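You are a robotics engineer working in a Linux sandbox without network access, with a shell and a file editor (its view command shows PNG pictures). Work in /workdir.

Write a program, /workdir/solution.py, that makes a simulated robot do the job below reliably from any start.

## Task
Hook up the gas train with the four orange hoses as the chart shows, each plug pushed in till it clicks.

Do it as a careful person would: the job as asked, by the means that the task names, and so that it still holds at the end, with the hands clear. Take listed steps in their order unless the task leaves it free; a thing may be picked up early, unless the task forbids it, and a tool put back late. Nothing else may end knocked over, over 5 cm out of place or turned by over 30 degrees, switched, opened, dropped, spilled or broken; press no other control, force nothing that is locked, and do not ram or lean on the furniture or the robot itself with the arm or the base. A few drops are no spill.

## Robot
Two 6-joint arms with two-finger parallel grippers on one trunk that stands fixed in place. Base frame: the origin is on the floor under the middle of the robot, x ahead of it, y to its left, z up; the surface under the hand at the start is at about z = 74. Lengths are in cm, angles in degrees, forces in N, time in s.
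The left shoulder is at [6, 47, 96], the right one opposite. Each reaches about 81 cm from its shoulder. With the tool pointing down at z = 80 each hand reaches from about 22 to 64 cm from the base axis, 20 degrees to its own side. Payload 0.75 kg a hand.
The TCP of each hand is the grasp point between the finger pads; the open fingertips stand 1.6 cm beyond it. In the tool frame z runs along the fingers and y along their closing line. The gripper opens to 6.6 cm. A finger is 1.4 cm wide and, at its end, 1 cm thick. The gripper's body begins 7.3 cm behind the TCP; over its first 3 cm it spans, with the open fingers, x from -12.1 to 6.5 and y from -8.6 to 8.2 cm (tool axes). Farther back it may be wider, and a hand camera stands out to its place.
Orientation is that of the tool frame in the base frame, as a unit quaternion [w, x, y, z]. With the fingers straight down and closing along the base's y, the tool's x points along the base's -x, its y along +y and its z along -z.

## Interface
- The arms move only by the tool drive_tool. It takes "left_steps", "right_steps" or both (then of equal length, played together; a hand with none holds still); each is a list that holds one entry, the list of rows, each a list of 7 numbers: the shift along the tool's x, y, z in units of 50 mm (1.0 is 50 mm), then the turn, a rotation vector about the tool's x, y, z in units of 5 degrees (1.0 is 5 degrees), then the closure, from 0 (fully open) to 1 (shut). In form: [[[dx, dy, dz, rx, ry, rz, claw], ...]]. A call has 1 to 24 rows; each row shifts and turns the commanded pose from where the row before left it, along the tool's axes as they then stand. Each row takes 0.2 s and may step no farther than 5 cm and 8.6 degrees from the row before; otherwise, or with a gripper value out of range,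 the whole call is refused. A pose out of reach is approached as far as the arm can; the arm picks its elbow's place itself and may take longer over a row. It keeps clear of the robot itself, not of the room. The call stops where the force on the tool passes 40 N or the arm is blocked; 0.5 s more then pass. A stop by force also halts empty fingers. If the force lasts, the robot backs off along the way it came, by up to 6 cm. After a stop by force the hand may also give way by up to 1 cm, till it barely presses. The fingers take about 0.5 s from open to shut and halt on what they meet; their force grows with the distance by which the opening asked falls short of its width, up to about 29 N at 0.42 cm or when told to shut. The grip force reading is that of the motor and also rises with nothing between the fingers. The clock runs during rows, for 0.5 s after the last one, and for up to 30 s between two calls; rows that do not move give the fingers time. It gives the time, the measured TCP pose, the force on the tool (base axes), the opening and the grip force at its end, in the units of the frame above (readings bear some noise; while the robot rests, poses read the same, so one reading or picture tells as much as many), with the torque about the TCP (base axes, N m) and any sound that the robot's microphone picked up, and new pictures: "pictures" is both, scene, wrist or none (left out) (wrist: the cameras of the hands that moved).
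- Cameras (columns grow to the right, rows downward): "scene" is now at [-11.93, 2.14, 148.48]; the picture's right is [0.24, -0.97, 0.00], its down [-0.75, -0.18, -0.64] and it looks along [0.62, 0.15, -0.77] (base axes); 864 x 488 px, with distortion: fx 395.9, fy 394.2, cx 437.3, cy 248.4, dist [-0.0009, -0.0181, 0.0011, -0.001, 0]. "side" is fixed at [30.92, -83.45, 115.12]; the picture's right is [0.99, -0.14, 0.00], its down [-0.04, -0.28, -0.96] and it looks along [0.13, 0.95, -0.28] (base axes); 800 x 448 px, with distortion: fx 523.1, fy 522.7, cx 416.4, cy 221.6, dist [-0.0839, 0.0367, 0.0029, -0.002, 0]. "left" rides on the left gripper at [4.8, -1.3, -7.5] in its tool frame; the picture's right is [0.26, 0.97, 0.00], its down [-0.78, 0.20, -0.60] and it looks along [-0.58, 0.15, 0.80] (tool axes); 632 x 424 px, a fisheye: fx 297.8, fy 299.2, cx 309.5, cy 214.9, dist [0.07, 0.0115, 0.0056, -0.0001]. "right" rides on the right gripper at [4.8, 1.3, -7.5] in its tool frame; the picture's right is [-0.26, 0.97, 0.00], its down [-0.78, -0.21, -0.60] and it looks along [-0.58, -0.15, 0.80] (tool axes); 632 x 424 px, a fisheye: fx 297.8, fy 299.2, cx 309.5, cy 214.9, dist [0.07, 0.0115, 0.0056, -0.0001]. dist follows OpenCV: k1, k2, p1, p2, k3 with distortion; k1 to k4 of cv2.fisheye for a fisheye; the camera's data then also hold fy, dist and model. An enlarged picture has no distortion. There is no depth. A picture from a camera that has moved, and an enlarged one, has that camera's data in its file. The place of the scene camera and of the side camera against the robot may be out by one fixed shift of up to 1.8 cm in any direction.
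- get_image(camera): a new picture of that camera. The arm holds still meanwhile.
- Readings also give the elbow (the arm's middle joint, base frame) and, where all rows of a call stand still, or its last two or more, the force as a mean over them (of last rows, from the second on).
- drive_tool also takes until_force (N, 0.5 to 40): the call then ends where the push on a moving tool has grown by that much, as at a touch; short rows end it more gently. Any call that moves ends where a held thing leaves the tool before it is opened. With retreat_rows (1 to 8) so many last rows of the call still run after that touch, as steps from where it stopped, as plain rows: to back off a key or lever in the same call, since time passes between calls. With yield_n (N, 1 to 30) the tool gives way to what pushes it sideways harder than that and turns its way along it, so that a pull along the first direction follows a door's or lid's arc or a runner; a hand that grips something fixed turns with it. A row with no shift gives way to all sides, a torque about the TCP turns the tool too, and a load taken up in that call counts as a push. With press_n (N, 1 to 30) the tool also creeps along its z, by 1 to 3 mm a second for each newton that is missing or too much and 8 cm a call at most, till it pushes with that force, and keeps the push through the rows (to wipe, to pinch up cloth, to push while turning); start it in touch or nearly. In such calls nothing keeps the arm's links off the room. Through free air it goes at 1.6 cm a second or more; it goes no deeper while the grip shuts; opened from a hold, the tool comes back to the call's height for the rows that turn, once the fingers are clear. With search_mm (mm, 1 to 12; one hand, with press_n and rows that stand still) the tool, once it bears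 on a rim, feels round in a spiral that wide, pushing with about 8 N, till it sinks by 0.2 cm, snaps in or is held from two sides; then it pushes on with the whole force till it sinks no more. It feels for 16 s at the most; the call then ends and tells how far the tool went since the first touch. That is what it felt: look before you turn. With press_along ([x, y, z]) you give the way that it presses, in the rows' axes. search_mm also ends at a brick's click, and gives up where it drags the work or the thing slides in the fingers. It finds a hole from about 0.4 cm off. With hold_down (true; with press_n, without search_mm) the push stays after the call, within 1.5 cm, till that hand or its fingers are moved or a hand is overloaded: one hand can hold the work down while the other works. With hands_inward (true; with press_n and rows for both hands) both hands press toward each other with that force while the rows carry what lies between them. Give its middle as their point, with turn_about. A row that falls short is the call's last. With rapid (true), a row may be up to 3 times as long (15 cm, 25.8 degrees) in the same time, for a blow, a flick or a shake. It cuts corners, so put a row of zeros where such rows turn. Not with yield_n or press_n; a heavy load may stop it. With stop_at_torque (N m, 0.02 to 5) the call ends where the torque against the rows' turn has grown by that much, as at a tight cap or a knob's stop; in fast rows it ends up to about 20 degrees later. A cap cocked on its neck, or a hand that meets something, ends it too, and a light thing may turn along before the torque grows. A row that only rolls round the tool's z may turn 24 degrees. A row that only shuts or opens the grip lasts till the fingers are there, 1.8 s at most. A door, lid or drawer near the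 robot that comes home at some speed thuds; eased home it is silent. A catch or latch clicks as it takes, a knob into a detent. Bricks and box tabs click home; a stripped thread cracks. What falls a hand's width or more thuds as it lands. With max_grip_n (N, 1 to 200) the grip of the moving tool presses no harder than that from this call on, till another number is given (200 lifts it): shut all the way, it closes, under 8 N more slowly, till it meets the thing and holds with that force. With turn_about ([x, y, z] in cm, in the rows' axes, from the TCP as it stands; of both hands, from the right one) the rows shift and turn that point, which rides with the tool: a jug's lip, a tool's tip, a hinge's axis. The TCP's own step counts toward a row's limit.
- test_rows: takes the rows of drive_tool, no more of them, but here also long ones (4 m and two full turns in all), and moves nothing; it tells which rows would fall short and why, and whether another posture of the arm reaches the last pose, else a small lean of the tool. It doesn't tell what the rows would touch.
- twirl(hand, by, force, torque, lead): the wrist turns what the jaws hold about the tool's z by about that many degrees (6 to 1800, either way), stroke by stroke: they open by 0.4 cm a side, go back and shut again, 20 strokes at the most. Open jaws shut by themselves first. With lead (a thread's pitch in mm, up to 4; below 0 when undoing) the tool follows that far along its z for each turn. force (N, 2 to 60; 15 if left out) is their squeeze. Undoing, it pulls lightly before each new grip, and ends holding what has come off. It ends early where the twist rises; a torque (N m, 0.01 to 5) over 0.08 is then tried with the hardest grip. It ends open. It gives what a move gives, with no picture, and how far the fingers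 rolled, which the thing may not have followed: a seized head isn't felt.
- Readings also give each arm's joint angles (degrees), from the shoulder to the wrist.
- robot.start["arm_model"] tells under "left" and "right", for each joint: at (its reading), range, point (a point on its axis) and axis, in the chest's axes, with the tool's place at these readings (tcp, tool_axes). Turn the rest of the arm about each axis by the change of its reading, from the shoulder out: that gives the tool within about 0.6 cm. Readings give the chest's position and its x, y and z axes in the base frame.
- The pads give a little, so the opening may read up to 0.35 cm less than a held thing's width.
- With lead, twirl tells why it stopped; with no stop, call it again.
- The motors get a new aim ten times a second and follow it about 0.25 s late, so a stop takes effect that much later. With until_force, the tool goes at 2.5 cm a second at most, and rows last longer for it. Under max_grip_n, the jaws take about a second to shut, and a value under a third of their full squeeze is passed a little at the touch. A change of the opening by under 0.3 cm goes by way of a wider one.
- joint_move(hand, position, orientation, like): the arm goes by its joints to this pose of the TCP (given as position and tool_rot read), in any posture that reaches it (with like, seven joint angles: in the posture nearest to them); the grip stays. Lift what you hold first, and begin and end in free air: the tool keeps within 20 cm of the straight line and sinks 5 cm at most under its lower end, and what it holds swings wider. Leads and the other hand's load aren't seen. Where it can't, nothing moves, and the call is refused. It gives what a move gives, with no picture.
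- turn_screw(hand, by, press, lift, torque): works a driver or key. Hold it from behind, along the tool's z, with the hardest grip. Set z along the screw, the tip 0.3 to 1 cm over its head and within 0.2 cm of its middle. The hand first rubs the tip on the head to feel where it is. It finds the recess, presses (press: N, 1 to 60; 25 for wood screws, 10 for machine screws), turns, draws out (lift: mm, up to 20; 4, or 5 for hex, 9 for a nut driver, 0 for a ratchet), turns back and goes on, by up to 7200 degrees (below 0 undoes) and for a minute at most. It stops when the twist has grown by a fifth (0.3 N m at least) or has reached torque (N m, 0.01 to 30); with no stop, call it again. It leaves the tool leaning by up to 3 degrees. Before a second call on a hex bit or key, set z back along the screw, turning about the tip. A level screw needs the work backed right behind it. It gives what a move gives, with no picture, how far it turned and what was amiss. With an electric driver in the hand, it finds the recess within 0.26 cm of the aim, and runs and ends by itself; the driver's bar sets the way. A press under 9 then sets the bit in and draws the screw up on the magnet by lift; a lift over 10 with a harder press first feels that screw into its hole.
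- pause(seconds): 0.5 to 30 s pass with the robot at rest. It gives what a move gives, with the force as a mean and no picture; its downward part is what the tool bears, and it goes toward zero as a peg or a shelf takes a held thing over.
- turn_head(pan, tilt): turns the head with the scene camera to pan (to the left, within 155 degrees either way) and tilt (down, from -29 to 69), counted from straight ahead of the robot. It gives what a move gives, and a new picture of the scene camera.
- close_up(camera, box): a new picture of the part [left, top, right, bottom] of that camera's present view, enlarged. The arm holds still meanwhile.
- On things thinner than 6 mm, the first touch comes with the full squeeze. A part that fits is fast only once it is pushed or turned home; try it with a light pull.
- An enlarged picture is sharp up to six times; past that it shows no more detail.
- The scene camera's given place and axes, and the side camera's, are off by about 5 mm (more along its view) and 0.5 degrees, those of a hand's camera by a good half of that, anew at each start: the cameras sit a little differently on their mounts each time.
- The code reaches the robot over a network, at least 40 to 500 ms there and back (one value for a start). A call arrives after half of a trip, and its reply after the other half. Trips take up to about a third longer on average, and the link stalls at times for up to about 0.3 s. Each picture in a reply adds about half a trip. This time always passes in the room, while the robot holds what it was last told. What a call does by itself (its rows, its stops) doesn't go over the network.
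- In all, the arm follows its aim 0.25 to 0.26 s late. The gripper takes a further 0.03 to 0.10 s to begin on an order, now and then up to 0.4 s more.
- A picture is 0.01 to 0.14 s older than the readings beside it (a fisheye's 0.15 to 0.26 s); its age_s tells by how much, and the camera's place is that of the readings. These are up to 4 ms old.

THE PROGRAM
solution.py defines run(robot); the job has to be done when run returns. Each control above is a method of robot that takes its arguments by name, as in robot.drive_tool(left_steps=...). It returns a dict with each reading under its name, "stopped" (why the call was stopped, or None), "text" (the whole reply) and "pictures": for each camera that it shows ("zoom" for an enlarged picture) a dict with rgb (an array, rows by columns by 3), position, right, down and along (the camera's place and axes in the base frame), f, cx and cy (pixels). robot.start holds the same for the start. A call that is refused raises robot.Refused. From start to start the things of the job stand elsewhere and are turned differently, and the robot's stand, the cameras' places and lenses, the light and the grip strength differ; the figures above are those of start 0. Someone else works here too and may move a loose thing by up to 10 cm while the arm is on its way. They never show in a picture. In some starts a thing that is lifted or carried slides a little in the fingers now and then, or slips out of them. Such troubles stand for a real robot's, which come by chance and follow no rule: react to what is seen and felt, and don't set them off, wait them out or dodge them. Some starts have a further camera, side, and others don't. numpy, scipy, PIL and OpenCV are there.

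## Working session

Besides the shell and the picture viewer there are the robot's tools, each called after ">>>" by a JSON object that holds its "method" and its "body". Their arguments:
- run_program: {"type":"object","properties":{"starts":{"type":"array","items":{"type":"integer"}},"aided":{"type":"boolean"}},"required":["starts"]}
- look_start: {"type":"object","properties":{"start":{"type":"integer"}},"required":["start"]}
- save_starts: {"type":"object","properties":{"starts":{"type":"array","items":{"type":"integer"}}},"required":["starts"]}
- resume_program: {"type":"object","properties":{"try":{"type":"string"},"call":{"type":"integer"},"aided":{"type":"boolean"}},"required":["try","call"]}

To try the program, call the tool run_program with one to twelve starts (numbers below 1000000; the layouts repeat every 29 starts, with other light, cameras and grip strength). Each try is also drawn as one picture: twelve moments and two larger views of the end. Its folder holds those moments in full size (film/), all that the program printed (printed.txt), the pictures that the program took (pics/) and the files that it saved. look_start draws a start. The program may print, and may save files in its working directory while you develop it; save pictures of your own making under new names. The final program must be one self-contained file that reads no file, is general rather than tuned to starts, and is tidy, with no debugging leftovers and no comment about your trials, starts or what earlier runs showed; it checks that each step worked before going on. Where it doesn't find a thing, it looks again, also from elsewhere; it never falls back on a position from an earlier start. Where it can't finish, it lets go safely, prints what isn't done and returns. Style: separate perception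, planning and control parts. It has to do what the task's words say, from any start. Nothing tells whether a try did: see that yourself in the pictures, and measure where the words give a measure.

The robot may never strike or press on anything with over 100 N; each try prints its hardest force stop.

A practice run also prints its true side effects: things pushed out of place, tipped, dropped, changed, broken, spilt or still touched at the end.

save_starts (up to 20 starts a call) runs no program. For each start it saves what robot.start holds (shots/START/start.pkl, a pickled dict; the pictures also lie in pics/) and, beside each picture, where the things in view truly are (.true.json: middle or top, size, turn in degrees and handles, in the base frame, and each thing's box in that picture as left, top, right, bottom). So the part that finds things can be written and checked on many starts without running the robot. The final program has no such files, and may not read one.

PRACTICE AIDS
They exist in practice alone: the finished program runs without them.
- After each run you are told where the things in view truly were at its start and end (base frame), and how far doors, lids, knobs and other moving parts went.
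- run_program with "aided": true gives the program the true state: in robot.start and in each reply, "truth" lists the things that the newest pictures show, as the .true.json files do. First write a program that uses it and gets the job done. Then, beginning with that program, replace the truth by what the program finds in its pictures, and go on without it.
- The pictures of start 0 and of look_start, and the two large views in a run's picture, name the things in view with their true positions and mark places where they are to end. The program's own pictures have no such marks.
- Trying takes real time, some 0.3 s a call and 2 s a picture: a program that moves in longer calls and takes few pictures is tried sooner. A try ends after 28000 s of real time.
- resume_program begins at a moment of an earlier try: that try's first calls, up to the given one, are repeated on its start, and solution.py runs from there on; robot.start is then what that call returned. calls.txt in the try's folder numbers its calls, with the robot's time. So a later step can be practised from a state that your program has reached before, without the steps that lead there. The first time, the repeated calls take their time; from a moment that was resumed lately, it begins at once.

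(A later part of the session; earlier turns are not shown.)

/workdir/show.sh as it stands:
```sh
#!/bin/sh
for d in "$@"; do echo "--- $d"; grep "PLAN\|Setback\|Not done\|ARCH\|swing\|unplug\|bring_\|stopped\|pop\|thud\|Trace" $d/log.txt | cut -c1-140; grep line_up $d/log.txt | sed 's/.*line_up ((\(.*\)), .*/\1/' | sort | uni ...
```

```bash
cd /workdir; ./show.sh runs/032*
```

```text
--- runs/032_start13
[  3     5s] PLAN (4, 5) left heading -15 arch -132.0 pinch [ 33.89 -16.12  74.37] long 23.5 hd 88 tip 0 lean 0 open 2.8 cpu 3.0
[ 69   150s] ARCH -174
[103   222s] PLAN (1, 3) left heading -5 arch -130.0 pinch [34.07 -5.68 74.37] long 23.5 hd 111 tip 0 lean 0 open 2.8 cpu 1.7
[172   372s] ARCH -108
[172   372s] == unplug [1, -108]
[183   406s] Setback: a hose had to be taken off again
[184   408s]     l [51.08 17.3  95.94] F[ 0  0 -5] w1.39 q[ 52  31  84 -66  68 105] ['heard: pop']
[194   439s] PLAN (1, 3) left heading -5 arch -130.0 pinch [28.67 -9.58 74.37] long 21.5 hd 59 tip 0 lean 0 open 2.8 cpu 2.7
[253   571s] ARCH -123
[291   655s] PLAN (0, 2) left heading 5 arch -120.0 pinch [39.95 -3.93 74.37] long 22.5 hd 83 tip 0 lean -8 open 2.8 cpu 2.6
[348   773s] ARCH -162
[382   846s] PLAN (6, 7) right heading 0 arch 125.0 pinch [42.74 20.14 74.37] long 21.5 hd -77 tip 0 lean 8 open 2.8 cpu 2.4
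[441   972s] ARCH 150
      9 0.22, 0.0;      3 0.44, 0.0;
--- runs/032_start14
[  3     5s] PLAN (0, 2) right heading 20 arch 132.0 pinch [36.11  6.92 74.37] long 23.5 hd -85 tip 0 lean 0 open 1.9 cpu 3.4
[ 62   126s] ARCH 165
[ 96   198s] PLAN (1, 3) left heading -10 arch -132.0 pinch [ 36.45 -29.49  74.37] long 23.5 hd 100 tip 0 lean 0 open 2.8 cpu 4.5
[110   224s]     r [ 36.28 -29.85  75.59] F[0 2 2] w0.5 q[ 30  26 120   0  35 -70] ['stopped in row 1 (right hand): the force on the tool pa
[110   224s] Setback: stopped in row 1 (right hand): the force on the tool passed its limit at 40 N (the readings are from after the stop); 
[116   234s] PLAN (1, 3) left heading -10 arch -132.0 pinch [ 31.02 -10.87  74.37] long 23.5 hd -84 tip 0 lean 0 open 2.8 cpu 3.5
[179   366s] ARCH -150
[179   366s] == unplug [1, -150]
[190   400s] Setback: a hose had to be taken off again
[192   403s]     l [51.13  6.92 92.02] F[ 4 -2 -2] w1.36 q[ 50  30  92 -76  26  91] ['stopped in row 4 (left hand): the force on the tool pa
[192   403s] Setback: stopped in row 4 (left hand): the force on the tool passed its limit at 40 N (the readings are from after the stop); t
[194   406s]     l [50.52  7.13 92.24] F[-1  2  0] w1.37 q[ 50  29  92 -70  27  86] ['stopped in row 7 (left hand): the force on the tool pa
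[194   406s] Setback: stopped in row 7 (left hand): the force on the tool passed its limit at 40 N (the readings are from after the stop); t
[200   416s] ARCH -159
[232   486s] PLAN (4, 5) right heading 5 arch 130.0 pinch [41.66 17.13 74.37] long 23.5 hd -104 tip 0 lean 8 open 2.8 cpu 2.8
[288   603s] ARCH 105
[288   603s] == swing_forward [5, 105]
[306   644s] ARCH 147
[349   730s] PLAN (6, 7) right heading 50 arch 132.0 pinch [43.41  8.56 74.37] long 25.5 hd -85 tip 15 lean 13 open 2.8 cpu 2.8
[412   862s] ARCH 168
      8 0.22, 0.0;      4 0.44, 0.0;
--- runs/032_start15
[  3     5s] PLAN (1, 3) right heading 20 arch 132.0 pinch [34.28 14.32 74.37] long 23.5 hd -106 tip 0 lean 0 open 2.8 cpu 2.0
[ 58   116s] ARCH 105
[ 58   116s] == swing_forward [3, 105]
[ 76   156s] ARCH 123
[ 76   156s] == unplug [3, 123]
[ 85   181s] Setback: a hose had to be taken off again
[ 86   182s]     l [51.15  4.51 94.51] F[ 3 -4 -7] w1.39 q[ 55  35  80 -70  43  87] ['heard: pop']
[ 93   208s]     l [ 28.06  42.81 103.88] F[ 4 -1  2] w2.69 q[ 10 -26 119   1  86   9] ['heard: thud, thud, thud']
[ 96   209s] PLAN (4, 5) left heading -15 arch -132.0 pinch [ 37.62 -16.41  74.37] long 23.5 hd 109 tip 0 lean 0 open 2.8 cpu 2.4
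[155   326s] ARCH -114
[187   394s] PLAN (6, 7) right heading 0 arch 125.0 pinch [41.08  3.8  74.37] long 23.5 hd 81 tip 0 lean -8 open 2.8 cpu 2.2
[247   520s] ARCH 96
[247   520s] == swing_forward [7, 96]
[272   578s] ARCH 135
[312   657s] PLAN (0, 2) right heading 35 arch 132.0 pinch [45.34  8.48 74.37] long 17.5 hd 88 tip 0 lean -20 open 2.8 cpu 1.5
[328   684s] Setback: the fingers did not close on one hose
[334   694s] PLAN (0, 2) right heading 35 arch 132.0 pinch [47.34 19.96 74.37] long 21.5 hd -78 tip 0 lean 13 open 1.9 cpu 3.7
[342   712s] Setback: the hand met something
[348   722s] PLAN (0, 2) right heading 35 arch 132.0 pinch [47.37 19.91 74.37] long 21.5 hd -79 tip 0 lean 8 open 1.9 cpu 2.6
[356   740s] Setback: the hand met something
[362   750s] PLAN (1, 3) left heading 0 arch -125.0 pinch [46.64  0.99 74.37] long 25.5 hd 97 tip 15 lean -26 open 1.9 cpu 4.8
[424   877s] ARCH -132
[468   965s] Setback: no hose lies within reach
[478   987s] Setback: no hose lies within reach
[488  1009s] Setback: no hose lies within reach
[498  1031s] Setback: no hose lies within reach
[508  1052s] Setback: no hose lies within reach
[518  1074s] Setback: no hose lies within reach
[528  1096s] Setback: no hose lies within reach
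[538  1118s] Setback: no hose lies within reach
[548  1140s] Setback: no hose lies within reach
[558  1161s] Setback: no hose lies within reach
[568  1183s] Setback: no hose lies within reach
[578  1204s] Setback: no hose lies within reach
[588  1226s] Setback: no hose lies within reach
[588  1226s] Not done: the blue port of the gas in is not joined to the white port of the trap.
      7 0.22, 0.0;
--- runs/032_start16
[  3     5s] PLAN (1, 3) right heading 20 arch 132.0 pinch [31.04  9.35 74.37] long 23.5 hd -80 tip 0 lean 0 open 2.8 cpu 3.9
[ 62   138s] ARCH 147
[ 95   207s] PLAN (4, 5) right heading 15 arch 132.0 pinch [33.16 22.41 74.37] long 23.5 hd -68 tip 0 lean 8 open 2.8 cpu 4.7
[153   327s] ARCH 138
[153   327s] == unplug [5, 138]
[164   358s] Setback: a hose had to be taken off again
[165   359s]     r [45.55 -4.24 97.31] F[-1 -1 -1] w1.37 q[ 61  27  88 -72  46  96] ['heard: pop']
[171   380s]     r [ 29.7  -10.32  83.18] F[ 0 -1 -3] w2.67 q[ 61  36  84  -8  75 -26] ['heard: thud, thud']
[175   388s] PLAN (4, 5) right heading 15 arch 132.0 pinch [35.89 -0.93 74.37] long 25.5 hd 83 tip 0 lean -13 open 2.8 cpu 3.2
[231   511s] ARCH 135
[266   588s] PLAN (0, 2) left heading 0 arch -125.0 pinch [ 20.99 -16.81  74.37] long 25.5 hd 93 tip 0 lean 26 open 2.8 cpu 2.5
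[283   616s] Setback: the fingers did not close on one hose
[289   626s] PLAN (6, 7) right heading 5 arch 130.0 pinch [20.7   6.26 74.37] long 25.5 hd -97 tip 15 lean -26 open 2.8 cpu 2.8
[347   749s] ARCH 117
[390   845s] Setback: no hose lies within reach
[400   868s] Setback: no hose lies within reach
[410   891s] Setback: no hose lies within reach
[420   913s] Setback: no hose lies within reach
[430   935s] Setback: no hose lies within reach
[440   957s] Setback: no hose lies within reach
[450   979s] Setback: no hose lies within reach
[460  1002s] Setback: no hose lies within reach
[470  1024s] Setback: no hose lies within reach
[480  1046s] Setback: no hose lies within reach
[490  1068s] Setback: no hose lies within reach
[500  1091s] Setback: no hose lies within reach
[510  1113s] Setback: no hose lies within reach
[520  1136s] Setback: no hose lies within reach
[530  1158s] Setback: no hose lies within reach
[530  1158s] Not done: the blue port of the gas in is not joined to the white port of the trap.
      7 0.22, 0.0;
```

```bash
cd /workdir && ls && wc -l src/*.py && cat mk.sh && ls runs | tail -30
```

```text
base.py
camlib.py
dev.py
devlog.py
ed.py
mk.sh
montage.py
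old
pics
runs
seg.sh
shots
show.sh
solution.py
src
start0
t_bench.py
t_cal.py
t_fit.py
t_joint.py
t_joint2.py
t_plan.py
t_plug.py
t_port.py
t_x.py
v
x_pinch.py
x_unplug.py
  204 src/00_head.py
   73 src/10_rack.py
  190 src/20_bench.py
  326 src/30_fit.py
  409 src/40_plan.py
  186 src/50_control.py
  392 src/60_job.py
 1780 total
#!/bin/sh
cd /workdir; cat src/*.py > solution.py
[ "$1" = final ] || cat devlog.py >> solution.py
[ -n "$2" ] && cat $2 >> solution.py
python3 -c "import ast;ast.parse(open('/workdir/solution.py').read())"
025_start2
025_start3
025_start4
025_start5
025_start6
025_start8
025_start9
026_start0
027_start10
027_start11
027_start12
027_start13
027_start14
027_start2
027_start3
027_start9
028_start12
028_start2
028_start3
028_start9
029_start9
030_start12
031_start10
031_start11
031_start12
031_start2
032_start13
032_start14
032_start15
032_start16
```

```bash
cd /workdir && cat src/00_head.py src/40_plan.py
```

```text
"""Hook up the gas train: four hoses, eight plugs, as the chart shows.

For each link one hand pinches a hose near its end and lifts it. The other hand takes the
plug that then hangs down, lines it up with its port by its own camera and pushes it home.
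The second plug, which now dangles before the rack, is taken and pushed home the same way.
"""
import copy
import itertools

import cv2
import numpy as np
from scipy import ndimage
from scipy.spatial.transform import Rotation

# ----------------------------------------------------------------------------
# The equipment (cm, degrees)
# ----------------------------------------------------------------------------
BENCH_Z = 74.0
STAND_FRONT, STAND_Z = 19.5, 83.3

PORT_Z = BENCH_Z + 15.6
PORT_R, PORT_H, PORT_ROUND, HOLE_R = 0.9, 2.0, 0.105, 0.392
# The ports from left to right, and the four links between them on the chart.
PORTS = (("gas in", "blue"), ("trap", "red"), ("trap", "white"), ("washer", "red"),
         ("washer", "white"), ("dryer", "red"), ("dryer", "white"), ("bubbler", "red"))
PORT_OFFSETS = np.array([0.0, 9.0, 13.0, 21.0, 25.0, 33.0, 37.0, 46.0])
LINKS = ((0, 2), (1, 3), (4, 5), (6, 7))
# Upright parts of the rack: offset along the row, distance before it, radius, top.
VESSELS = ((0.0, 0.0, 2.0, 87.6), (0.0, 3.0, 1.4, 81.5), (11.0, 0.0, 3.3, 87.6),
           (23.0, 0.0, 3.3, 87.6), (35.0, 0.0, 3.3, 87.6), (46.0, 0.0, 2.1, 87.6))
BASE_HALF_DEPTH, BASE_OVERHANG, BASE_Z = 4.7, 4.0, 77.0

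# A plug along its axis, from the middle of its hexagon toward its nose.
HEX_R, HEX_END, HEX_END_R = 0.835, 1.2, 0.77
NOSE_R, NOSE_END, NOSE_END_R = 0.335, 2.4, 0.25
FERRULE_R, FERRULE_END = 0.43, -2.0
HOSE_R, HOSE_LENGTH = 0.37, 27.0
# The root of the hose's bending stiffness over a plug's weight.
HOSE_BEND = 8.1

UP = np.array([0.0, 0.0, 1.0])
HANDS = ("left", "right")
SIDE = {"left": 1.0, "right": -1.0}
OTHER = {"left": "right", "right": "left"}


# ----------------------------------------------------------------------------
# Geometry
# ----------------------------------------------------------------------------
def unit(v):
    v = np.asarray(v, float)
    return v / (np.linalg.norm(v, axis=-1, keepdims=True) + 1e-12)


def turn(axis, degrees):
    return Rotation.from_rotvec(unit(axis) * np.radians(degrees)).as_matrix()


def heading_vector(degrees):
    return np.array([np.cos(np.radians(degrees)), np.sin(np.radians(degrees)), 0.0])


def heading_of(v):
    return np.degrees(np.arctan2(v[1], v[0]))


def wrap(degrees):
    return (degrees + 180.0) % 360.0 - 180.0


def angle_between(a, b):
    return np.degrees(np.arccos(np.clip(unit(a) @ unit(b), -1.0, 1.0)))


def across(v, axis):
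    """The part of v at right angles to the unit vector axis."""
    return v - (v @ axis) * axis


def turn_onto(a, b):
    """The least rotation that takes direction a to direction b."""
    return turn(np.cross(a, b), angle_between(a, b))


def rotation_vector(R):
    return np.degrees(Rotation.from_matrix(R).as_rotvec())


def frame_along(axis, hint):
    """Axes with z along axis and x toward hint."""
    z = unit(axis)
    x = unit(across(np.asarray(hint, float), z))
    return np.stack([x, np.cross(z, x), z], -1)


def distances(points, others):
    """From each of the points to the nearest of the others."""
    if not len(others):
        return np.full(len(points), np.inf)
    return np.linalg.norm(np.asarray(points)[:, None] - others, axis=-1).min(1)


class Pose:
    """A frame: its origin and its axes as columns. A plug's z points along its nose."""

    def __init__(self, point, axes, score=0.0):
        self.point, self.axes, self.score = np.asarray(point, float), np.asarray(axes, float), score

    @property
    def axis(self):
        return self.axes[:, 2]

    def along(self, distance):
        return self.point + distance * self.axis

    def world(self, local):
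        return self.point + np.asarray(local, float) @ self.axes.T

    def local(self, world):
        return (np.asarray(world, float) - self.point) @ self.axes

    def __matmul__(self, inner):
        return Pose(self.world(inner.point), self.axes @ inner.axes, inner.score)

    def inverse(self):
        return Pose(-self.point @ self.axes, self.axes.T)

    def shifted(self, shift):
        return Pose(self.point + shift, self.axes, self.score)

    def backed(self, distance):
        return self.shifted(-distance * self.axis)

    def angle_to(self, other):
        return np.linalg.norm(rotation_vector(self.axes.T @ other.axes))

    def toward(self, other, share):
        spin = rotation_vector(self.axes.T @ other.axes)
        return Pose(self.point + share * (other.point - self.point),
                    self.axes @ turn(spin, share * np.linalg.norm(spin)))


class View:
    """A picture with its camera."""

    def __init__(self, picture):
        self.rgb = picture["rgb"]
        axes = np.array([picture["right"], picture["down"], picture["along"]], float).T
        self.pose = Pose(picture["position"], Rotation.from_matrix(axes).as_matrix())
        self.focal = np.array([picture["f"], picture.get("fy", picture["f"])], float)
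        self.centre = np.array([picture["cx"], picture["cy"]], float)
        self.size = np.array(self.rgb.shape[1::-1], float)
        self.fisheye = picture["dist"] if picture.get("model") == "fisheye" else None

    def placed(self, pose):
        view = copy.copy(self)
        view.pose = pose
        return view

    def project(self, points):
        local = self.pose.local(points)
        if self.fisheye is None:
            return local[..., :2] / np.maximum(local[..., 2:], 1e-3) * self.focal + self.centre
        angle = np.arctan2(np.linalg.norm(local[..., :2], axis=-1, keepdims=True), local[..., 2:])
        radius = angle * np.polyval([*self.fisheye[::-1], 1.0], angle ** 2)
        return unit(local[..., :2]) * radius * self.focal + self.centre

    def at_depth(self, pixels, depth):
        """The places that pixels of an enlarged picture show, at this depth."""
        xy = (np.asarray(pixels, float) - self.centre) / self.focal
        return self.pose.world(np.concatenate([xy, np.ones_like(xy[..., :1])], -1) * depth)

    def scale_at(self, points):
        """Pixels per cm."""
        return self.focal[0] / self.pose.local(points)[..., 2]

    def shows(self, points, margin=0.0):
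        pixels = self.project(points)
        return np.all((pixels >= margin) & (pixels <= self.size - 1 - margin), axis=-1)

    def box(self, points, reach=0.0):
        """The part of the picture that holds the points and so many cm round them."""
        pixels = self.project(points)
        margin = reach * self.focal[0] / distances([self.pose.point], points)[0]
        low, high = pixels.min(0) - margin, pixels.max(0) + margin
        size = np.minimum(np.maximum(high - low, 0.6 * np.max(high - low)), self.size)
        low = np.clip((low + high - size) / 2, 0, self.size - size)
        return [int(v) for v in (*low, *(low + size))]


def sample(image, pixels):
    """Bilinear samples of an image at (..., 2) pixels."""
    flat = np.asarray(pixels, np.float32).reshape(-1, 2)
    count = len(flat)
    grid = np.resize(flat, (-(-count // 1024), 1024, 2))
    values = cv2.remap(image, grid, None, cv2.INTER_LINEAR, borderMode=cv2.BORDER_REPLICATE)
    values = values.reshape(-1, *image.shape[2:])[:count]
    return values.reshape(np.shape(pixels)[:-1] + image.shape[2:])


def blurred(image, sigma):
    return cv2.GaussianBlur(np.asarray(image, np.float32), (0, 0), sigma)


# ----------------------------------------------------------------------------
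# Planning: the arms' kinematics
# ----------------------------------------------------------------------------
UPPER_ARM, UPPER_ARM_BEND, FOREARM, HAND_LENGTH = 30.59, 11.31, 30.0, 19.97
# The six joints that move. The wrist keeps to one side of its straight posture.
JOINT_RANGES = np.array([[-175, 175], [-104, 70], [16, 178], [-175, 175], [10, 126], [-175, 175]], float)
JOINT_STIFFNESS = np.array([6.0, 6.0, 6.0, 1.0, 1.5, 1.0])  # N m per degree
X_AXIS, Y_AXIS = np.eye(3)[:2]
TOOL_ON_WRIST = turn(Y_AXIS, 90)
POINTING_DOWN = turn(Y_AXIS, 180)


def shoulder(hand):
    return np.array([6.0, 47.0 * SIDE[hand], 96.0])


def forward(hand, q):
    """The tool's pose at these joint angles."""
    sign = -SIDE[hand]
    base = turn(UP, sign * q[0])
    forearm = base @ turn(Y_AXIS, q[1] + q[2] - 90)
    wrist = shoulder(hand) + base @ turn(Y_AXIS, q[1] + UPPER_ARM_BEND) @ UP * UPPER_ARM + FOREARM * forearm[:, 0]
    axes = forearm @ Rotation.from_euler("XYX", q[3:] * [sign, 1, sign], degrees=True).as_matrix() @ TOOL_ON_WRIST
    return Pose(wrist + HAND_LENGTH * axes[:, 2], axes)


def inverse(hand, pose):
    """The joint angles for a pose of the tool; beyond reach, those of the stretched arm."""
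    sign = -SIDE[hand]
    wrist = pose.along(-HAND_LENGTH) - shoulder(hand)
    span = np.linalg.norm(wrist)
    rise = np.degrees(np.arcsin(wrist[2] / span))
    upper, lower = (np.degrees(np.arccos(np.clip((a * a + span ** 2 - b * b) / (2 * a * span), -1, 1)))
                    for a, b in ((UPPER_ARM, FOREARM), (FOREARM, UPPER_ARM)))
    lift, pitch = 90 - rise - upper - UPPER_ARM_BEND, lower - rise
    m = (turn(UP, heading_of(wrist)) @ turn(Y_AXIS, pitch)).T @ pose.axes @ TOOL_ON_WRIST.T
    roll, bend, twist = np.degrees([np.arctan2(m[1, 0], -m[2, 0]), np.arccos(np.clip(m[0, 0], -1, 1)),
                                    np.arctan2(m[0, 1], m[0, 2])])
    return np.array([sign * heading_of(wrist), lift, pitch + 90 - lift, sign * roll, bend, sign * twist])


def joint_room(hand, poses):
    """The least that any joint has left of its range in these poses."""
    q = np.array([inverse(hand, pose) for pose in poses])
    return np.minimum(q - JOINT_RANGES[:, 0], JOINT_RANGES[:, 1] - q).min()


def jacobian(hand, q):
    """How far the TCP moves for a degree of each joint."""
    here = forward(hand, q).point
    return np.array([forward(hand, q + step).point - here for step in 0.01 * np.eye(6)]).T / 0.01


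def joint_path(hand, start, goal, count=12):
    a, b = inverse(hand, start), inverse(hand, goal)
    return [forward(hand, a + share * (b - a)) for share in np.linspace(0, 1, count + 1)[1:-1]] + [goal]


# ----------------------------------------------------------------------------
# Planning: what is in the way
# ----------------------------------------------------------------------------
FULL_OPENING, FINGERTIP = 6.6, 1.6


def finger_points(opening):
    """The fingers are wedges."""
    return np.array([(side * min(0.7 + 0.28 * back, 2.5), hand * (opening / 2 + thick * min(0.1 + 0.47 * back, 2.6)),
                      FINGERTIP - back)
                     for back in (0.0, 1.0, 2.0, 3.2, 4.3, 5.4, 7.0, 8.5)
                     for side in (-1, 0, 1) for hand in (-1, 1) for thick in (0, 1)])


BODY_POINTS = np.array([*itertools.product((-1.8, 1.8), np.linspace(-7.8, 7.8, 9), (-7.0, -9.7)),
                        *itertools.product((4.0, 6.3), (-2.2, 2.2), (-7.0, -9.0)),
                        *itertools.product((-7.5, -12.1), (-2.2, 2.2), (-8.9, -13.2)),
                        *itertools.product((-3.0, 3.0), (-3.0, 3.0), (-14.0, -18.0, -22.0))])


def hanging_hose(start, outward, rise, length):
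    """The centre line and the plug of a hose that leaves a fixed place so many degrees above level."""
    angles = np.radians(np.linspace(0.5, 75, 150))
    places = -FERRULE_END * np.array([np.sin(angles), np.cos(angles)])
    tips, line, count = angles, [places], int(length / 0.25)
    for _ in range(count):
        angles = angles + places[0] / HOSE_BEND ** 2 * length / count
        places = places + np.array([np.sin(angles), np.cos(angles)]) * length / count
        line.append(places)
    k = np.argmax(angles > np.radians(90 + rise))
    plane = np.array([-heading_vector(outward), UP])
    line = np.array(line)[::-1, :, k] @ plane
    nose = -np.array([np.sin(tips[k]), np.cos(tips[k])]) @ plane
    return line - line[0] + start, Pose(start - line[0], frame_along(nose, heading_vector(outward)))


class Rack:
    """The row of ports, and the plugs that sit in them."""

    def __init__(self, ports):
        self.ports = ports
        self.plugged = set()

    @property
    def frame(self):
        """At the first port's foot: x away from the robot, y to the left."""
        left = unit((self.ports[0] - self.ports[-1]) * [1, 1, 0])
        return Pose(self.ports[0] * [1, 1, 0], np.stack([np.cross(left, UP), left, UP], -1))

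    @property
    def x(self):
        return self.ports[:, 0].mean()

    @property
    def forecourt(self):
        """Two corners of the part of the bench where hoses may lie."""
        return (12.0, -52.0), (self.x - BASE_HALF_DEPTH + 1.0, 52.0)

    def clearance(self, points, stand_slack=0.0):
        """How far the nearest of the points is from the rack, its hoses and the robot's stand."""
        x, y, z = self.frame.local(points).T
        gaps = [np.maximum(points[:, 0] - STAND_FRONT, z - STAND_Z) + stand_slack,
                np.max([np.abs(x) - BASE_HALF_DEPTH, y - BASE_OVERHANG, -y - PORT_OFFSETS[-1] - BASE_OVERHANG,
                        z - BASE_Z], 0)]
        posts = [(offset, 0.0, PORT_R, PORT_Z + 7.0 * (k in self.plugged)) for k, offset in enumerate(PORT_OFFSETS)]
        for offset, before, radius, top in (*VESSELS, *posts):
            gaps.append(np.maximum(np.hypot(x + before, y + offset) - radius, z - top))
        return np.min(gaps)

    def room(self, pose, opening):
        return self.clearance(pose.world(np.concatenate([finger_points(opening), BODY_POINTS])))


def shortfall(value, wanted):
    return max(0.0, wanted - value)


def parked(hand):
    return Pose([28.0, 43.0 * SIDE[hand], 104.0], POINTING_DOWN)


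def surveying(hand, rack):
    """From here the hand's camera looks down on the strip of bench beside the robot's stand."""
    return Pose([32.0, 8.0 * SIDE[hand], 103.0], turn(Y_AXIS, 20.0) @ POINTING_DOWN)


def route(hand, rack, start, goal, opening, hoses=()):
    """A path between two poses that keeps off the rack, the bench and hoses in the air."""
    outline = np.concatenate([finger_points(opening)[::5], BODY_POINTS])

    def aside(pose, back, height):
        x, y, z = pose.point
        return Pose([min(x, rack.x - back), y, max(z, height)], pose.axes)

    def cost(pose):
        points = pose.world(outline)
        return (shortfall(rack.clearance(points), 3.0) ** 2 + shortfall(points[:, 2].min(), BENCH_Z + 4.0) ** 2
                + 0.5 * shortfall(distances(points, hoses).min(), 4.0) ** 2)

    choices = [[]]
    for back, height in ((12, 88), (12, 97), (21, 92), (21, 100)):
        first, last = aside(start, back, height), aside(goal, back, height)
        choices += [[first], [last], [first, last]]
    paths = []
    for between in choices:
        if not between or joint_room(hand, between) > 2:
            stops = [start, *between, goal]
            path = [pose for a, b in zip(stops, stops[1:]) for pose in joint_path(hand, a, b, 8)]
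            steps = np.linalg.norm(np.diff([start.point] + [pose.point for pose in path], axis=0), axis=1)
            paths.append((steps @ (0.3 + np.array([cost(pose) for pose in path])) + len(between), path))
    return min(paths, key=lambda option: option[0])[1]


# ----------------------------------------------------------------------------
# Planning: grasps
# ----------------------------------------------------------------------------
# A plug is taken from behind and aside, so that the hand's camera sees its nose and the port.
GRIP_ANGLE = 60.0
NOSE_IN_TOOL = turn(Y_AXIS, GRIP_ANGLE) @ UP
AHEAD_IN_TOOL = turn(Y_AXIS, GRIP_ANGLE - 90) @ UP
GRIPPED_PLUG = Pose(0.65 * NOSE_IN_TOOL + 0.65 * AHEAD_IN_TOOL, frame_along(NOSE_IN_TOOL, AHEAD_IN_TOOL))
RELEASE_OPENING, CATCH_OPENING = 2.7, 5.0
# The lifted hose hangs from a hand that is tipped so far toward its long end, and droops in the fingers.
LIFT_TIP, PINCH_DROOP = 30.0, 7.0


def gripping(plug, heading):
    """The tool's pose for taking a plug while it faces this way."""
    return Pose(plug.point, frame_along(plug.axis, heading_vector(heading))) @ GRIPPED_PLUG.inverse()


def upright_plug(port, height):
    """A plug with its nose so high over the port."""
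    return Pose(port + (height + NOSE_END) * UP, POINTING_DOWN)


def over_port(held, mouth, heading, height):
    """The tool's pose that stands the held plug on the port's axis, its nose so high over the mouth."""
    axes = gripping(upright_plug(mouth.point, 0.0), heading).axes
    axes = turn_onto(axes @ held.axis, -mouth.axis) @ axes
    return Pose(mouth.along(height) - axes @ held.along(NOSE_END), axes)


def pinching(spot, heading, tip, lean):
    """The tool's pose on a hose that runs on along the heading: tipped toward that end, leaning aside."""
    axes = turn(UP, heading) @ turn(X_AXIS, lean) @ turn(Y_AXIS, -tip) @ POINTING_DOWN
    return Pose(spot, axes).backed(FINGERTIP - HOSE_R)


def cheapest(options):
    """What the option of least cost holds, cost first; None if there is no option."""
    return min(options, key=lambda option: option[0], default=None)


def port_headings(hand, rack, port, held=GRIPPED_PLUG, spare=5.0):
    """The ways that this hand can face with a plug in this port, each with a cost."""
    options = []
    for heading in range(-60, 61, 5):
        seated, over = (over_port(held, Pose(rack.ports[port], np.eye(3)), heading, height) for height in (-1.2, 4.5))
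        joints = joint_room(hand, [seated, over, over.backed(4.0), seated.backed(7.0)])
        room = rack.room(seated.shifted(1.5 * UP), RELEASE_OPENING)
        if joints > spare and room > 0.2:
            options.append((shortfall(joints, 25) / 6 + 4 * shortfall(room, 1.0), heading))
    return options


def port_heading(hand, rack, port, wanted, held=GRIPPED_PLUG):
    """The cost of plugging this port with this hand, and the way to face for it."""
    return cheapest([(cost + abs(heading - wanted) / 20, heading)
                     for cost, heading in port_headings(hand, rack, port, held)])


def watching(plug, heading):
    """The tool's pose for finding a plug that should hang about there."""
    return gripping(plug, heading).backed(11.0).shifted(-1.0 * UP)


def catch_room(hand, rack, poses):
    """What the joints have left in these poses, and how far the open hand keeps from everything."""
    low = min(pose.world(BODY_POINTS)[:, 2].min() for pose in poses) - BENCH_Z
    return joint_room(hand, poses), min(low + 0.5, *(rack.room(pose, CATCH_OPENING) for pose in poses))


def catch_heading(hand, rack, plug, hose_heading, wanted):
    """The cost of taking a hanging plug with this hand, and the way to face for it."""
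    options = []
    for heading in range(-50, 51, 5):
        pose = gripping(plug, heading)
        joints, room = catch_room(hand, rack, [pose, pose.backed(4.5), watching(plug, heading)])
        if joints > 4 and room > 1.0 and abs(wrap(hose_heading - heading)) < 135:
            options.append((abs(heading - wanted) / 20 + shortfall(joints, 25) / 6 + shortfall(room, 3.0), heading))
    return cheapest(options)


def catching(hand, rack, plug, heading):
    """The tool's pose on a hanging plug, leaning with it as far as there is room."""
    options = []
    for lean in (1.0, 0.75, 0.5, 0.25, 0.0):
        pose = gripping(Pose(plug.point, frame_along(lean * plug.axis - (1 - lean) * UP, X_AXIS)), heading)
        joints, room = catch_room(hand, rack, [pose, pose.backed(4.5)])
        options.append((shortfall(joints, 3.0) + shortfall(room, 0.6) - 0.01 * lean, pose))
    return cheapest(options)[1]


def with_room(rack, pose):
    """The pose, raised as far as the open hand needs to clear the robot's stand."""
    while rack.room(pose, FULL_OPENING) < 1.0:
        pose = pose.shifted(0.5 * UP)
    return pose


class Pinch:
    """Where and how a hand takes a hose from the bench."""

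    def __init__(self, hand, hose, index, tip, lean, opening):
        self.hand, self.hose, self.tip, self.lean, self.opening = hand, hose, tip, lean, opening
        self.piece, self.spot = hose.line[max(index - 4, 0):index + 5], hose.line[index]
        self.long_end = HOSE_LENGTH - TRACE_STEP * index
        self.heading = heading_of(hose.line[index + 2] - hose.line[index - 2])

    def pose(self, shift=0.0):
        """The fingertips touch the bench. A leaning hand's lower finger sticks there, so it is set near the hose."""
        pose = pinching(self.spot + shift, self.heading, self.tip, self.lean)
        closing = pose.axes[:, 1]
        pose = pose.shifted(np.clip(4 * closing[2], -1, 1) * (self.opening / 2 - 0.95) * closing)
        return pose.backed((pose.world(finger_points(self.opening))[:, 2].min() - BENCH_Z) / pose.axis[2])

    def lookout(self, farther=0.0):
        """From here the hand's camera sees the plug beside the spot."""
        return self.pose(self.hose.plugs[0].along(0.3 + farther) - self.spot).backed(14.0)

    def cost(self, rack, failed):
        """How awkward the hand's pose is; None if it can't be taken."""
        pose = self.pose()
        joints = joint_room(self.hand, [pose, self.lookout()])
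        if joints < 4:
            return None
        body = np.concatenate([pose.backed(back).world(BODY_POINTS) for back in (-0.3, 2.0, 4.0, 6.0, 8.0)])
        fingers = rack.clearance(pose.world(finger_points(self.opening))) + 0.7
        if min(rack.clearance(body) - 0.4, fingers) < 0:
            return None
        room = min(rack.clearance(body, stand_slack=0.8) - 0.4, fingers)
        # Beside its plug a hose stands a little off the bench, where a leaning hand takes it best.
        leaning = abs(self.lean / 18) ** 3 * np.interp(HOSE_LENGTH - self.long_end, (1.5, 4.5), (1.0, 2.0))
        repeats = sum(0.7 for pinch in failed if pinch.hand == self.hand and pinch.lean == self.lean
                      and np.linalg.norm(pinch.spot - self.spot) < 6.0)
        return self.tip / 30 + leaning + repeats + shortfall(joints, 15) / 8 + shortfall(room, 2.0) ** 2


def plan_pinch(hand, rack, hoses, failed, farthest=9.5):
    """The cost of the best pinch that this hand can make within so far of a plug, and that pinch."""
    options, shunned = [], [pinch.spot for pinch in failed if pinch.hand == hand]
    for whole in hoses:
        for hose in whole.from_each_end():
            others = [point for other in hoses if other is not whole for point in other.line]
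            others += [point for other in hoses for plug in other.plugs if plug is not hose.plugs[0]
                       for point in plug.world(inside(0.9, -1.2, 0.0, 1.2, 1.8))]
            for index in range(3, min(int(farthest / TRACE_STEP) + 1, len(hose.line) - 4), 2):
                free = distances(hose.line[index - 1:index + 2], others).min() - HOSE_R
                base = (4 * shortfall(0.25, whole.covered) + 3 * (len(whole.plugs) < 2) + 2 * shortfall(free, 2.4) ** 2
                        + 0.15 * abs(TRACE_STEP * index - 4)
                        + sum(1.5 for spot in shunned if np.linalg.norm(spot - hose.line[index]) < 1.5))
                if options and base > cheapest(options)[0]:
                    continue
                for tip, lean in itertools.product((0, 15, 30), (0, -8, 8, -13, 13, -20, 20, -26, 26)):
                    pinch = Pinch(hand, hose, index, tip, lean, np.clip(2 * (free - 1.2), 1.9, 2.8))
                    if (cost := pinch.cost(rack, failed)) is not None:
                        options.append((base + cost, pinch))
    return cheapest(options)


def plan_fetch(rack, hoses, failed):
    """Any pinch at all, for a hose that must first be laid in a better place."""
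    best = cheapest(filter(None, (plan_pinch(hand, rack, hoses, failed, HOSE_LENGTH / 2) for hand in HANDS)))


class LinkPlan:
    """How one link is begun: the hand that plugs its first port, the way it faces, and the way
    that the hose then arches from it, forward of the rack and toward the second port."""

    def __init__(self, link, hand, heading, pinch):
        self.link, self.hand, self.heading, self.pinch = link, hand, heading, pinch
        self.first, self.second = link if hand == "left" else link[::-1]
        self.arch = -SIDE[hand] * min(132.0, 125.0 - SIDE[hand] * heading)


def plan_link(rack, links, hoses, failed_pinches, failed_plans):
    """The easiest link to begin, mindful of what has failed."""
    pinches = {hand: plan_pinch(hand, rack, hoses, failed_pinches) for hand in HANDS}
    options = []
    for link, hand in itertools.product(links, HANDS):
        pinch = pinches[OTHER[hand]]
        repeats = sum(plan.link == link and plan.hand == hand for plan in failed_plans)
        for cost, heading in port_headings(hand, rack, link[hand == "right"]) if pinch else ():
            inward = -SIDE[hand] * heading
            cost += abs(inward - 20) / 20 + shortfall(inward, -5) / 5 + 0.2 * links.index(link) + 0.5 * repeats
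            options.append((cost + pinch[0], LinkPlan(link, hand, heading, pinch[1])))
    best = cheapest(options)


def plan_handover(rack, plan):
    """The lifting hand's pose from which the far plug hangs before the other hand, and that plug."""
    place = np.array([rack.x - 14.0, 3.5 * SIDE[plan.hand], 89.0])
    line, plug = hanging_hose(np.zeros(3), plan.arch + 180, LIFT_TIP - plan.pinch.tip - PINCH_DROOP, plan.pinch.long_end)
    shift = place - plug.point
    return pinching(shift, plan.arch + 180, LIFT_TIP, 0.0), line + shift, plug.shifted(shift)


def dangling(rack, port, arch):
    """The centre line and the free plug of a hose that sits in a port and arches this way."""
    return hanging_hose(rack.ports[port] + (HEX_END - FERRULE_END) * UP, arch, 90, HOSE_LENGTH)


def handiest_arch(rack):
    """From this arch the free plug dangles well clear of both the rack and the robot's stand."""
    return 125.0 + 1.6 * (rack.x - 42.5)


def plan_second_plug(rack, port, plug, arch, wanted):
    """The hand that takes a dangling plug to its port, and the ways it faces at the plug and the port."""
    options = []
    for hand in HANDS:
        plugging = port_heading(hand, rack, port, wanted)
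        catching = plugging and catch_heading(hand, rack, plug, arch + 180, plugging[1])
        if catching:
            options.append((plugging[0] + catching[0], hand, catching[1], plugging[1]))
    best = cheapest(options)
    return best and best[1:]


def plan_swing(rack, port, arch):
    """The hand that takes a seated plug, and the ways it faces before and after it has turned the hose forward."""
    wanted = np.copysign(handiest_arch(rack), arch) - arch
    options = []
    for hand in HANDS:
        for (cost, start), (more, end) in itertools.product(port_headings(hand, rack, port, spare=12.0), repeat=2):
            if abs(wrap(arch - start)) < 135:
                options.append((abs(end - start - wanted) / 6 + cost + more, hand, start, end))
    best = cheapest(options)
    return best and best[1:]


def way_down(hand, rack, tip):
    """The path on which a hand, tipped so far at first, lays the hose that it holds along the bench."""
    x, side = max(rack.x - 16.0, STAND_FRONT + 10.0), SIDE[hand]
    return [pinching(np.array([x, y * side, z]), -90 * side, tip - less, 0.0)
            for y, z, less in ((2.0, 97.0, 0.0), (5.0, 86.0, 0.0), (12.0, BENCH_Z + 2.0, 15.0))]
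```

```bash
cd /workdir && cat src/50_control.py
```

```text
# ----------------------------------------------------------------------------
# Control
# ----------------------------------------------------------------------------
class Setback(Exception):
    """A step did not work."""


class Rig:
    """The robot, its last readings and its two arms."""

    def __init__(self, robot):
        self.robot, self.reading = robot, robot.start
        self.arms = {hand: Arm(self, hand) for hand in HANDS}
        self.clicks = 0

    def call(self, control, **arguments):
        """Use one of the robot's controls, and listen for a plug's click."""
        try:
            reply = getattr(self.robot, control)(**arguments)
        except self.robot.Refused as refusal:
            raise Setback(f"the robot refused: {refusal}") from None
        heard = " ".join(line for line in reply["text"].splitlines() if line.startswith("heard"))
        self.clicks += "snap" in heard or "click" in heard
        if "left_position" in reply:
            self.reading = reply
        return reply

    def drive(self, paths):
        """Send each arm through its poses, a row for each, all at once."""
        count = max(len(path) for path in paths.values())
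        for first in range(0, count, 24):
            parts = {arm: [path[min(k, len(path) - 1)] for k in range(first, min(first + 24, count))]
                     for arm, path in paths.items()}
            self.call("drive_tool", **{f"{arm.hand}_steps": [arm.rows(part)] for arm, part in parts.items()})
            trouble = self.reading["stopped"] or ("out of reach" in self.reading["text"] and "a pose was out of reach")
            for arm, part in parts.items():
                arm.aim = arm.pose if trouble else part[-1]
            if trouble:
                raise Setback(trouble)

    def move(self, paths, speed=14.0):
        """Move the arms along their waypoints, easing in and out, at a mean speed in cm/s."""
        lengths = {arm: np.cumsum([0.0] + [max(np.linalg.norm(b.point - a.point), a.angle_to(b) / 1.75) + 1e-6
                                           for a, b in zip([arm.aim, *path], path)])
                   for arm, path in paths.items()}
        count = int(max(length[-1] for length in lengths.values()) / (0.2 * speed)) + 2
        shares = (1 - np.cos(np.pi * np.arange(1, count + 1) / count)) / 2
        eased = {}
        for arm, path in paths.items():
            stops = [arm.aim, *path, path[-1]]
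            places = np.interp(shares * lengths[arm][-1], lengths[arm], np.arange(len(path) + 1))
            eased[arm] = [stops[int(k)].toward(stops[int(k) + 1], k % 1) for k in places]
        self.drive(eased)

    def enlarged(self, camera, box):
        return View(self.call("close_up", camera=camera, box=box)["pictures"]["zoom"])

    def overview(self, points, pan=0.0, tilt=52.0):
        """An enlarged picture from the head that shows the points."""
        whole = View(self.call("turn_head", pan=pan, tilt=tilt)["pictures"]["scene"])
        return self.enlarged("scene", whole.box(points))


class Arm:
    """One arm: where it is, where it was sent, and its camera."""

    # Fine moves end with the big joints turning the same way each time, so that their friction
    # leaves them equally far behind.
    RUN_UP = np.array([1.0, -2.2, 1.6, 0.0, 0.0, 0.0])

    def __init__(self, rig, hand):
        self.rig, self.hand = rig, hand
        self.aim, self.opening = self.pose, min(self.width, FULL_OPENING)
        view = View(rig.reading["pictures"][hand])
        self.camera = view.placed(self.pose.inverse() @ view.pose)

    def read(self, name):
        return self.rig.reading[f"{self.hand}_{name}"]

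    @property
    def pose(self):
        return Pose(self.read("position"), Rotation.from_quat(np.roll(self.read("tool_rot"), -1)).as_matrix())

    @property
    def width(self):
        return self.read("width")

    @property
    def support(self):
        """The upward force on the tool."""
        return self.read("wrist_force")[2]

    @property
    def is_parked(self):
        return np.linalg.norm(self.aim.point - parked(self.hand).point) < 0.5

    def rows(self, poses):
        claw = 1 - self.opening / FULL_OPENING
        return [[float(v) for v in (*(a.local(b.point) / 5), *(rotation_vector(a.axes.T @ b.axes) / 5), claw)]
                for a, b in zip([self.aim, *poses], poses)]

    def move(self, *path, speed=14.0):
        self.rig.move({self: path}, speed)

    def grip(self, opening, rows=3):
        self.opening = opening
        self.rig.drive({self: [self.aim] * rows})

    def allowing_for_lag(self, goal):
        """Where to aim for the goal, if the arm trails its aim as it does now."""
        pose = self.pose
        return Pose(goal.point + self.aim.point - pose.point, self.aim.axes @ pose.axes.T @ goal.axes)

    def advance(self, goal, speed=6.0):
        """Go to the goal, with the last stretch along the fingers."""
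        aim = self.allowing_for_lag(goal)
        ahead = self.aim.local(aim.point)
        run_up = [] if ahead[2] > max(1.5, 2 * np.hypot(*ahead[:2])) else [aim.backed(2.5)]
        self.move(*run_up, aim, speed=speed)
        if np.linalg.norm(self.read("wrist_force")) > 18.0:
            raise Setback("the hand met something")

    def relax(self, lag):
        """Stop pressing: aim as far off the present pose as the arm trailed in free air."""
        self.move(lag @ self.pose, speed=3.0)

    @property
    def lag(self):
        """What takes the tool's pose to its aim."""
        return self.aim @ self.pose.inverse()

    def turn_joints(self, *targets):
        self.rig.drive({self: [forward(self.hand, q) for q in targets]})

    def settle(self):
        """Come down on the aim after a run-up."""
        self.nudge(np.zeros(3))

    def nudge(self, shift):
        """Shift the tool a little by the three big joints, so that it can be repeated to a millimetre."""
        q = inverse(self.hand, self.aim)
        start = q.copy()
        q[:3] += np.linalg.solve(jacobian(self.hand, q)[:, :3], shift)
        lift = self.RUN_UP * [0, 1, 0, 0, 0, 0]
        self.turn_joints(start + lift, q + self.RUN_UP, q + self.RUN_UP, q + (self.RUN_UP + lift) / 2,
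                         q + lift, q + 0.6 * lift, q + 0.3 * lift, q)

    def sink(self, distance):
        """Go down by the shoulder alone."""
        q = inverse(self.hand, self.aim)
        step = np.array([0, -distance / jacobian(self.hand, q)[2, 1], 0, 0, 0, 0])
        count = int(abs(distance) / 0.25) + 1
        self.turn_joints(*(q + step * k / count for k in range(1, count + 1)))

    def push(self, newtons):
        """Press down so much harder, by winding up each joint by its share of the load."""
        q = inverse(self.hand, self.aim)
        torques = -newtons * np.degrees(jacobian(self.hand, q)[2]) / 100
        count = int(abs(newtons) / 2.0) + 1
        self.turn_joints(*(q + torques / JOINT_STIFFNESS * k / count for k in range(1, count + 1)))

    def picture(self):
        return View(self.rig.call("get_image", camera=self.hand)["pictures"][self.hand])

    def enlarged(self, points, reach):
        return self.rig.enlarged(self.hand, self.camera.box(self.pose.local(points), reach))

    def finger_mask(self):
        """The pixels of the hand's camera that its own fingers fill."""
        mask = np.zeros(self.camera.rgb.shape[:2], np.uint8)
        points = finger_points(self.width)
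        for finger in (points[points[:, 1] > 0], points[points[:, 1] < 0]):
            cv2.fillConvexPoly(mask, cv2.convexHull(self.camera.project(finger).astype(np.int32)), 255)
        return cv2.dilate(mask, np.ones((15, 15), np.uint8))

    def hides(self, point):
        """Whether the fingers stand between the camera and the point."""
        return sample(cv2.erode(self.finger_mask(), np.ones((21, 21), np.uint8)), self.camera.project(self.pose.local(point))) > 0

    def fix_aim(self):
        """Rows are steps from the last aim, which a call that ends early leaves in doubt: set it anew."""
        self.rig.call("joint_move", hand=self.hand, position=self.aim.point.tolist(),
                      orientation=np.roll(Rotation.from_matrix(self.aim.axes).as_quat(), 1).tolist(),
                      like=np.insert(inverse(self.hand, self.aim), 2, 0.0).tolist())
```

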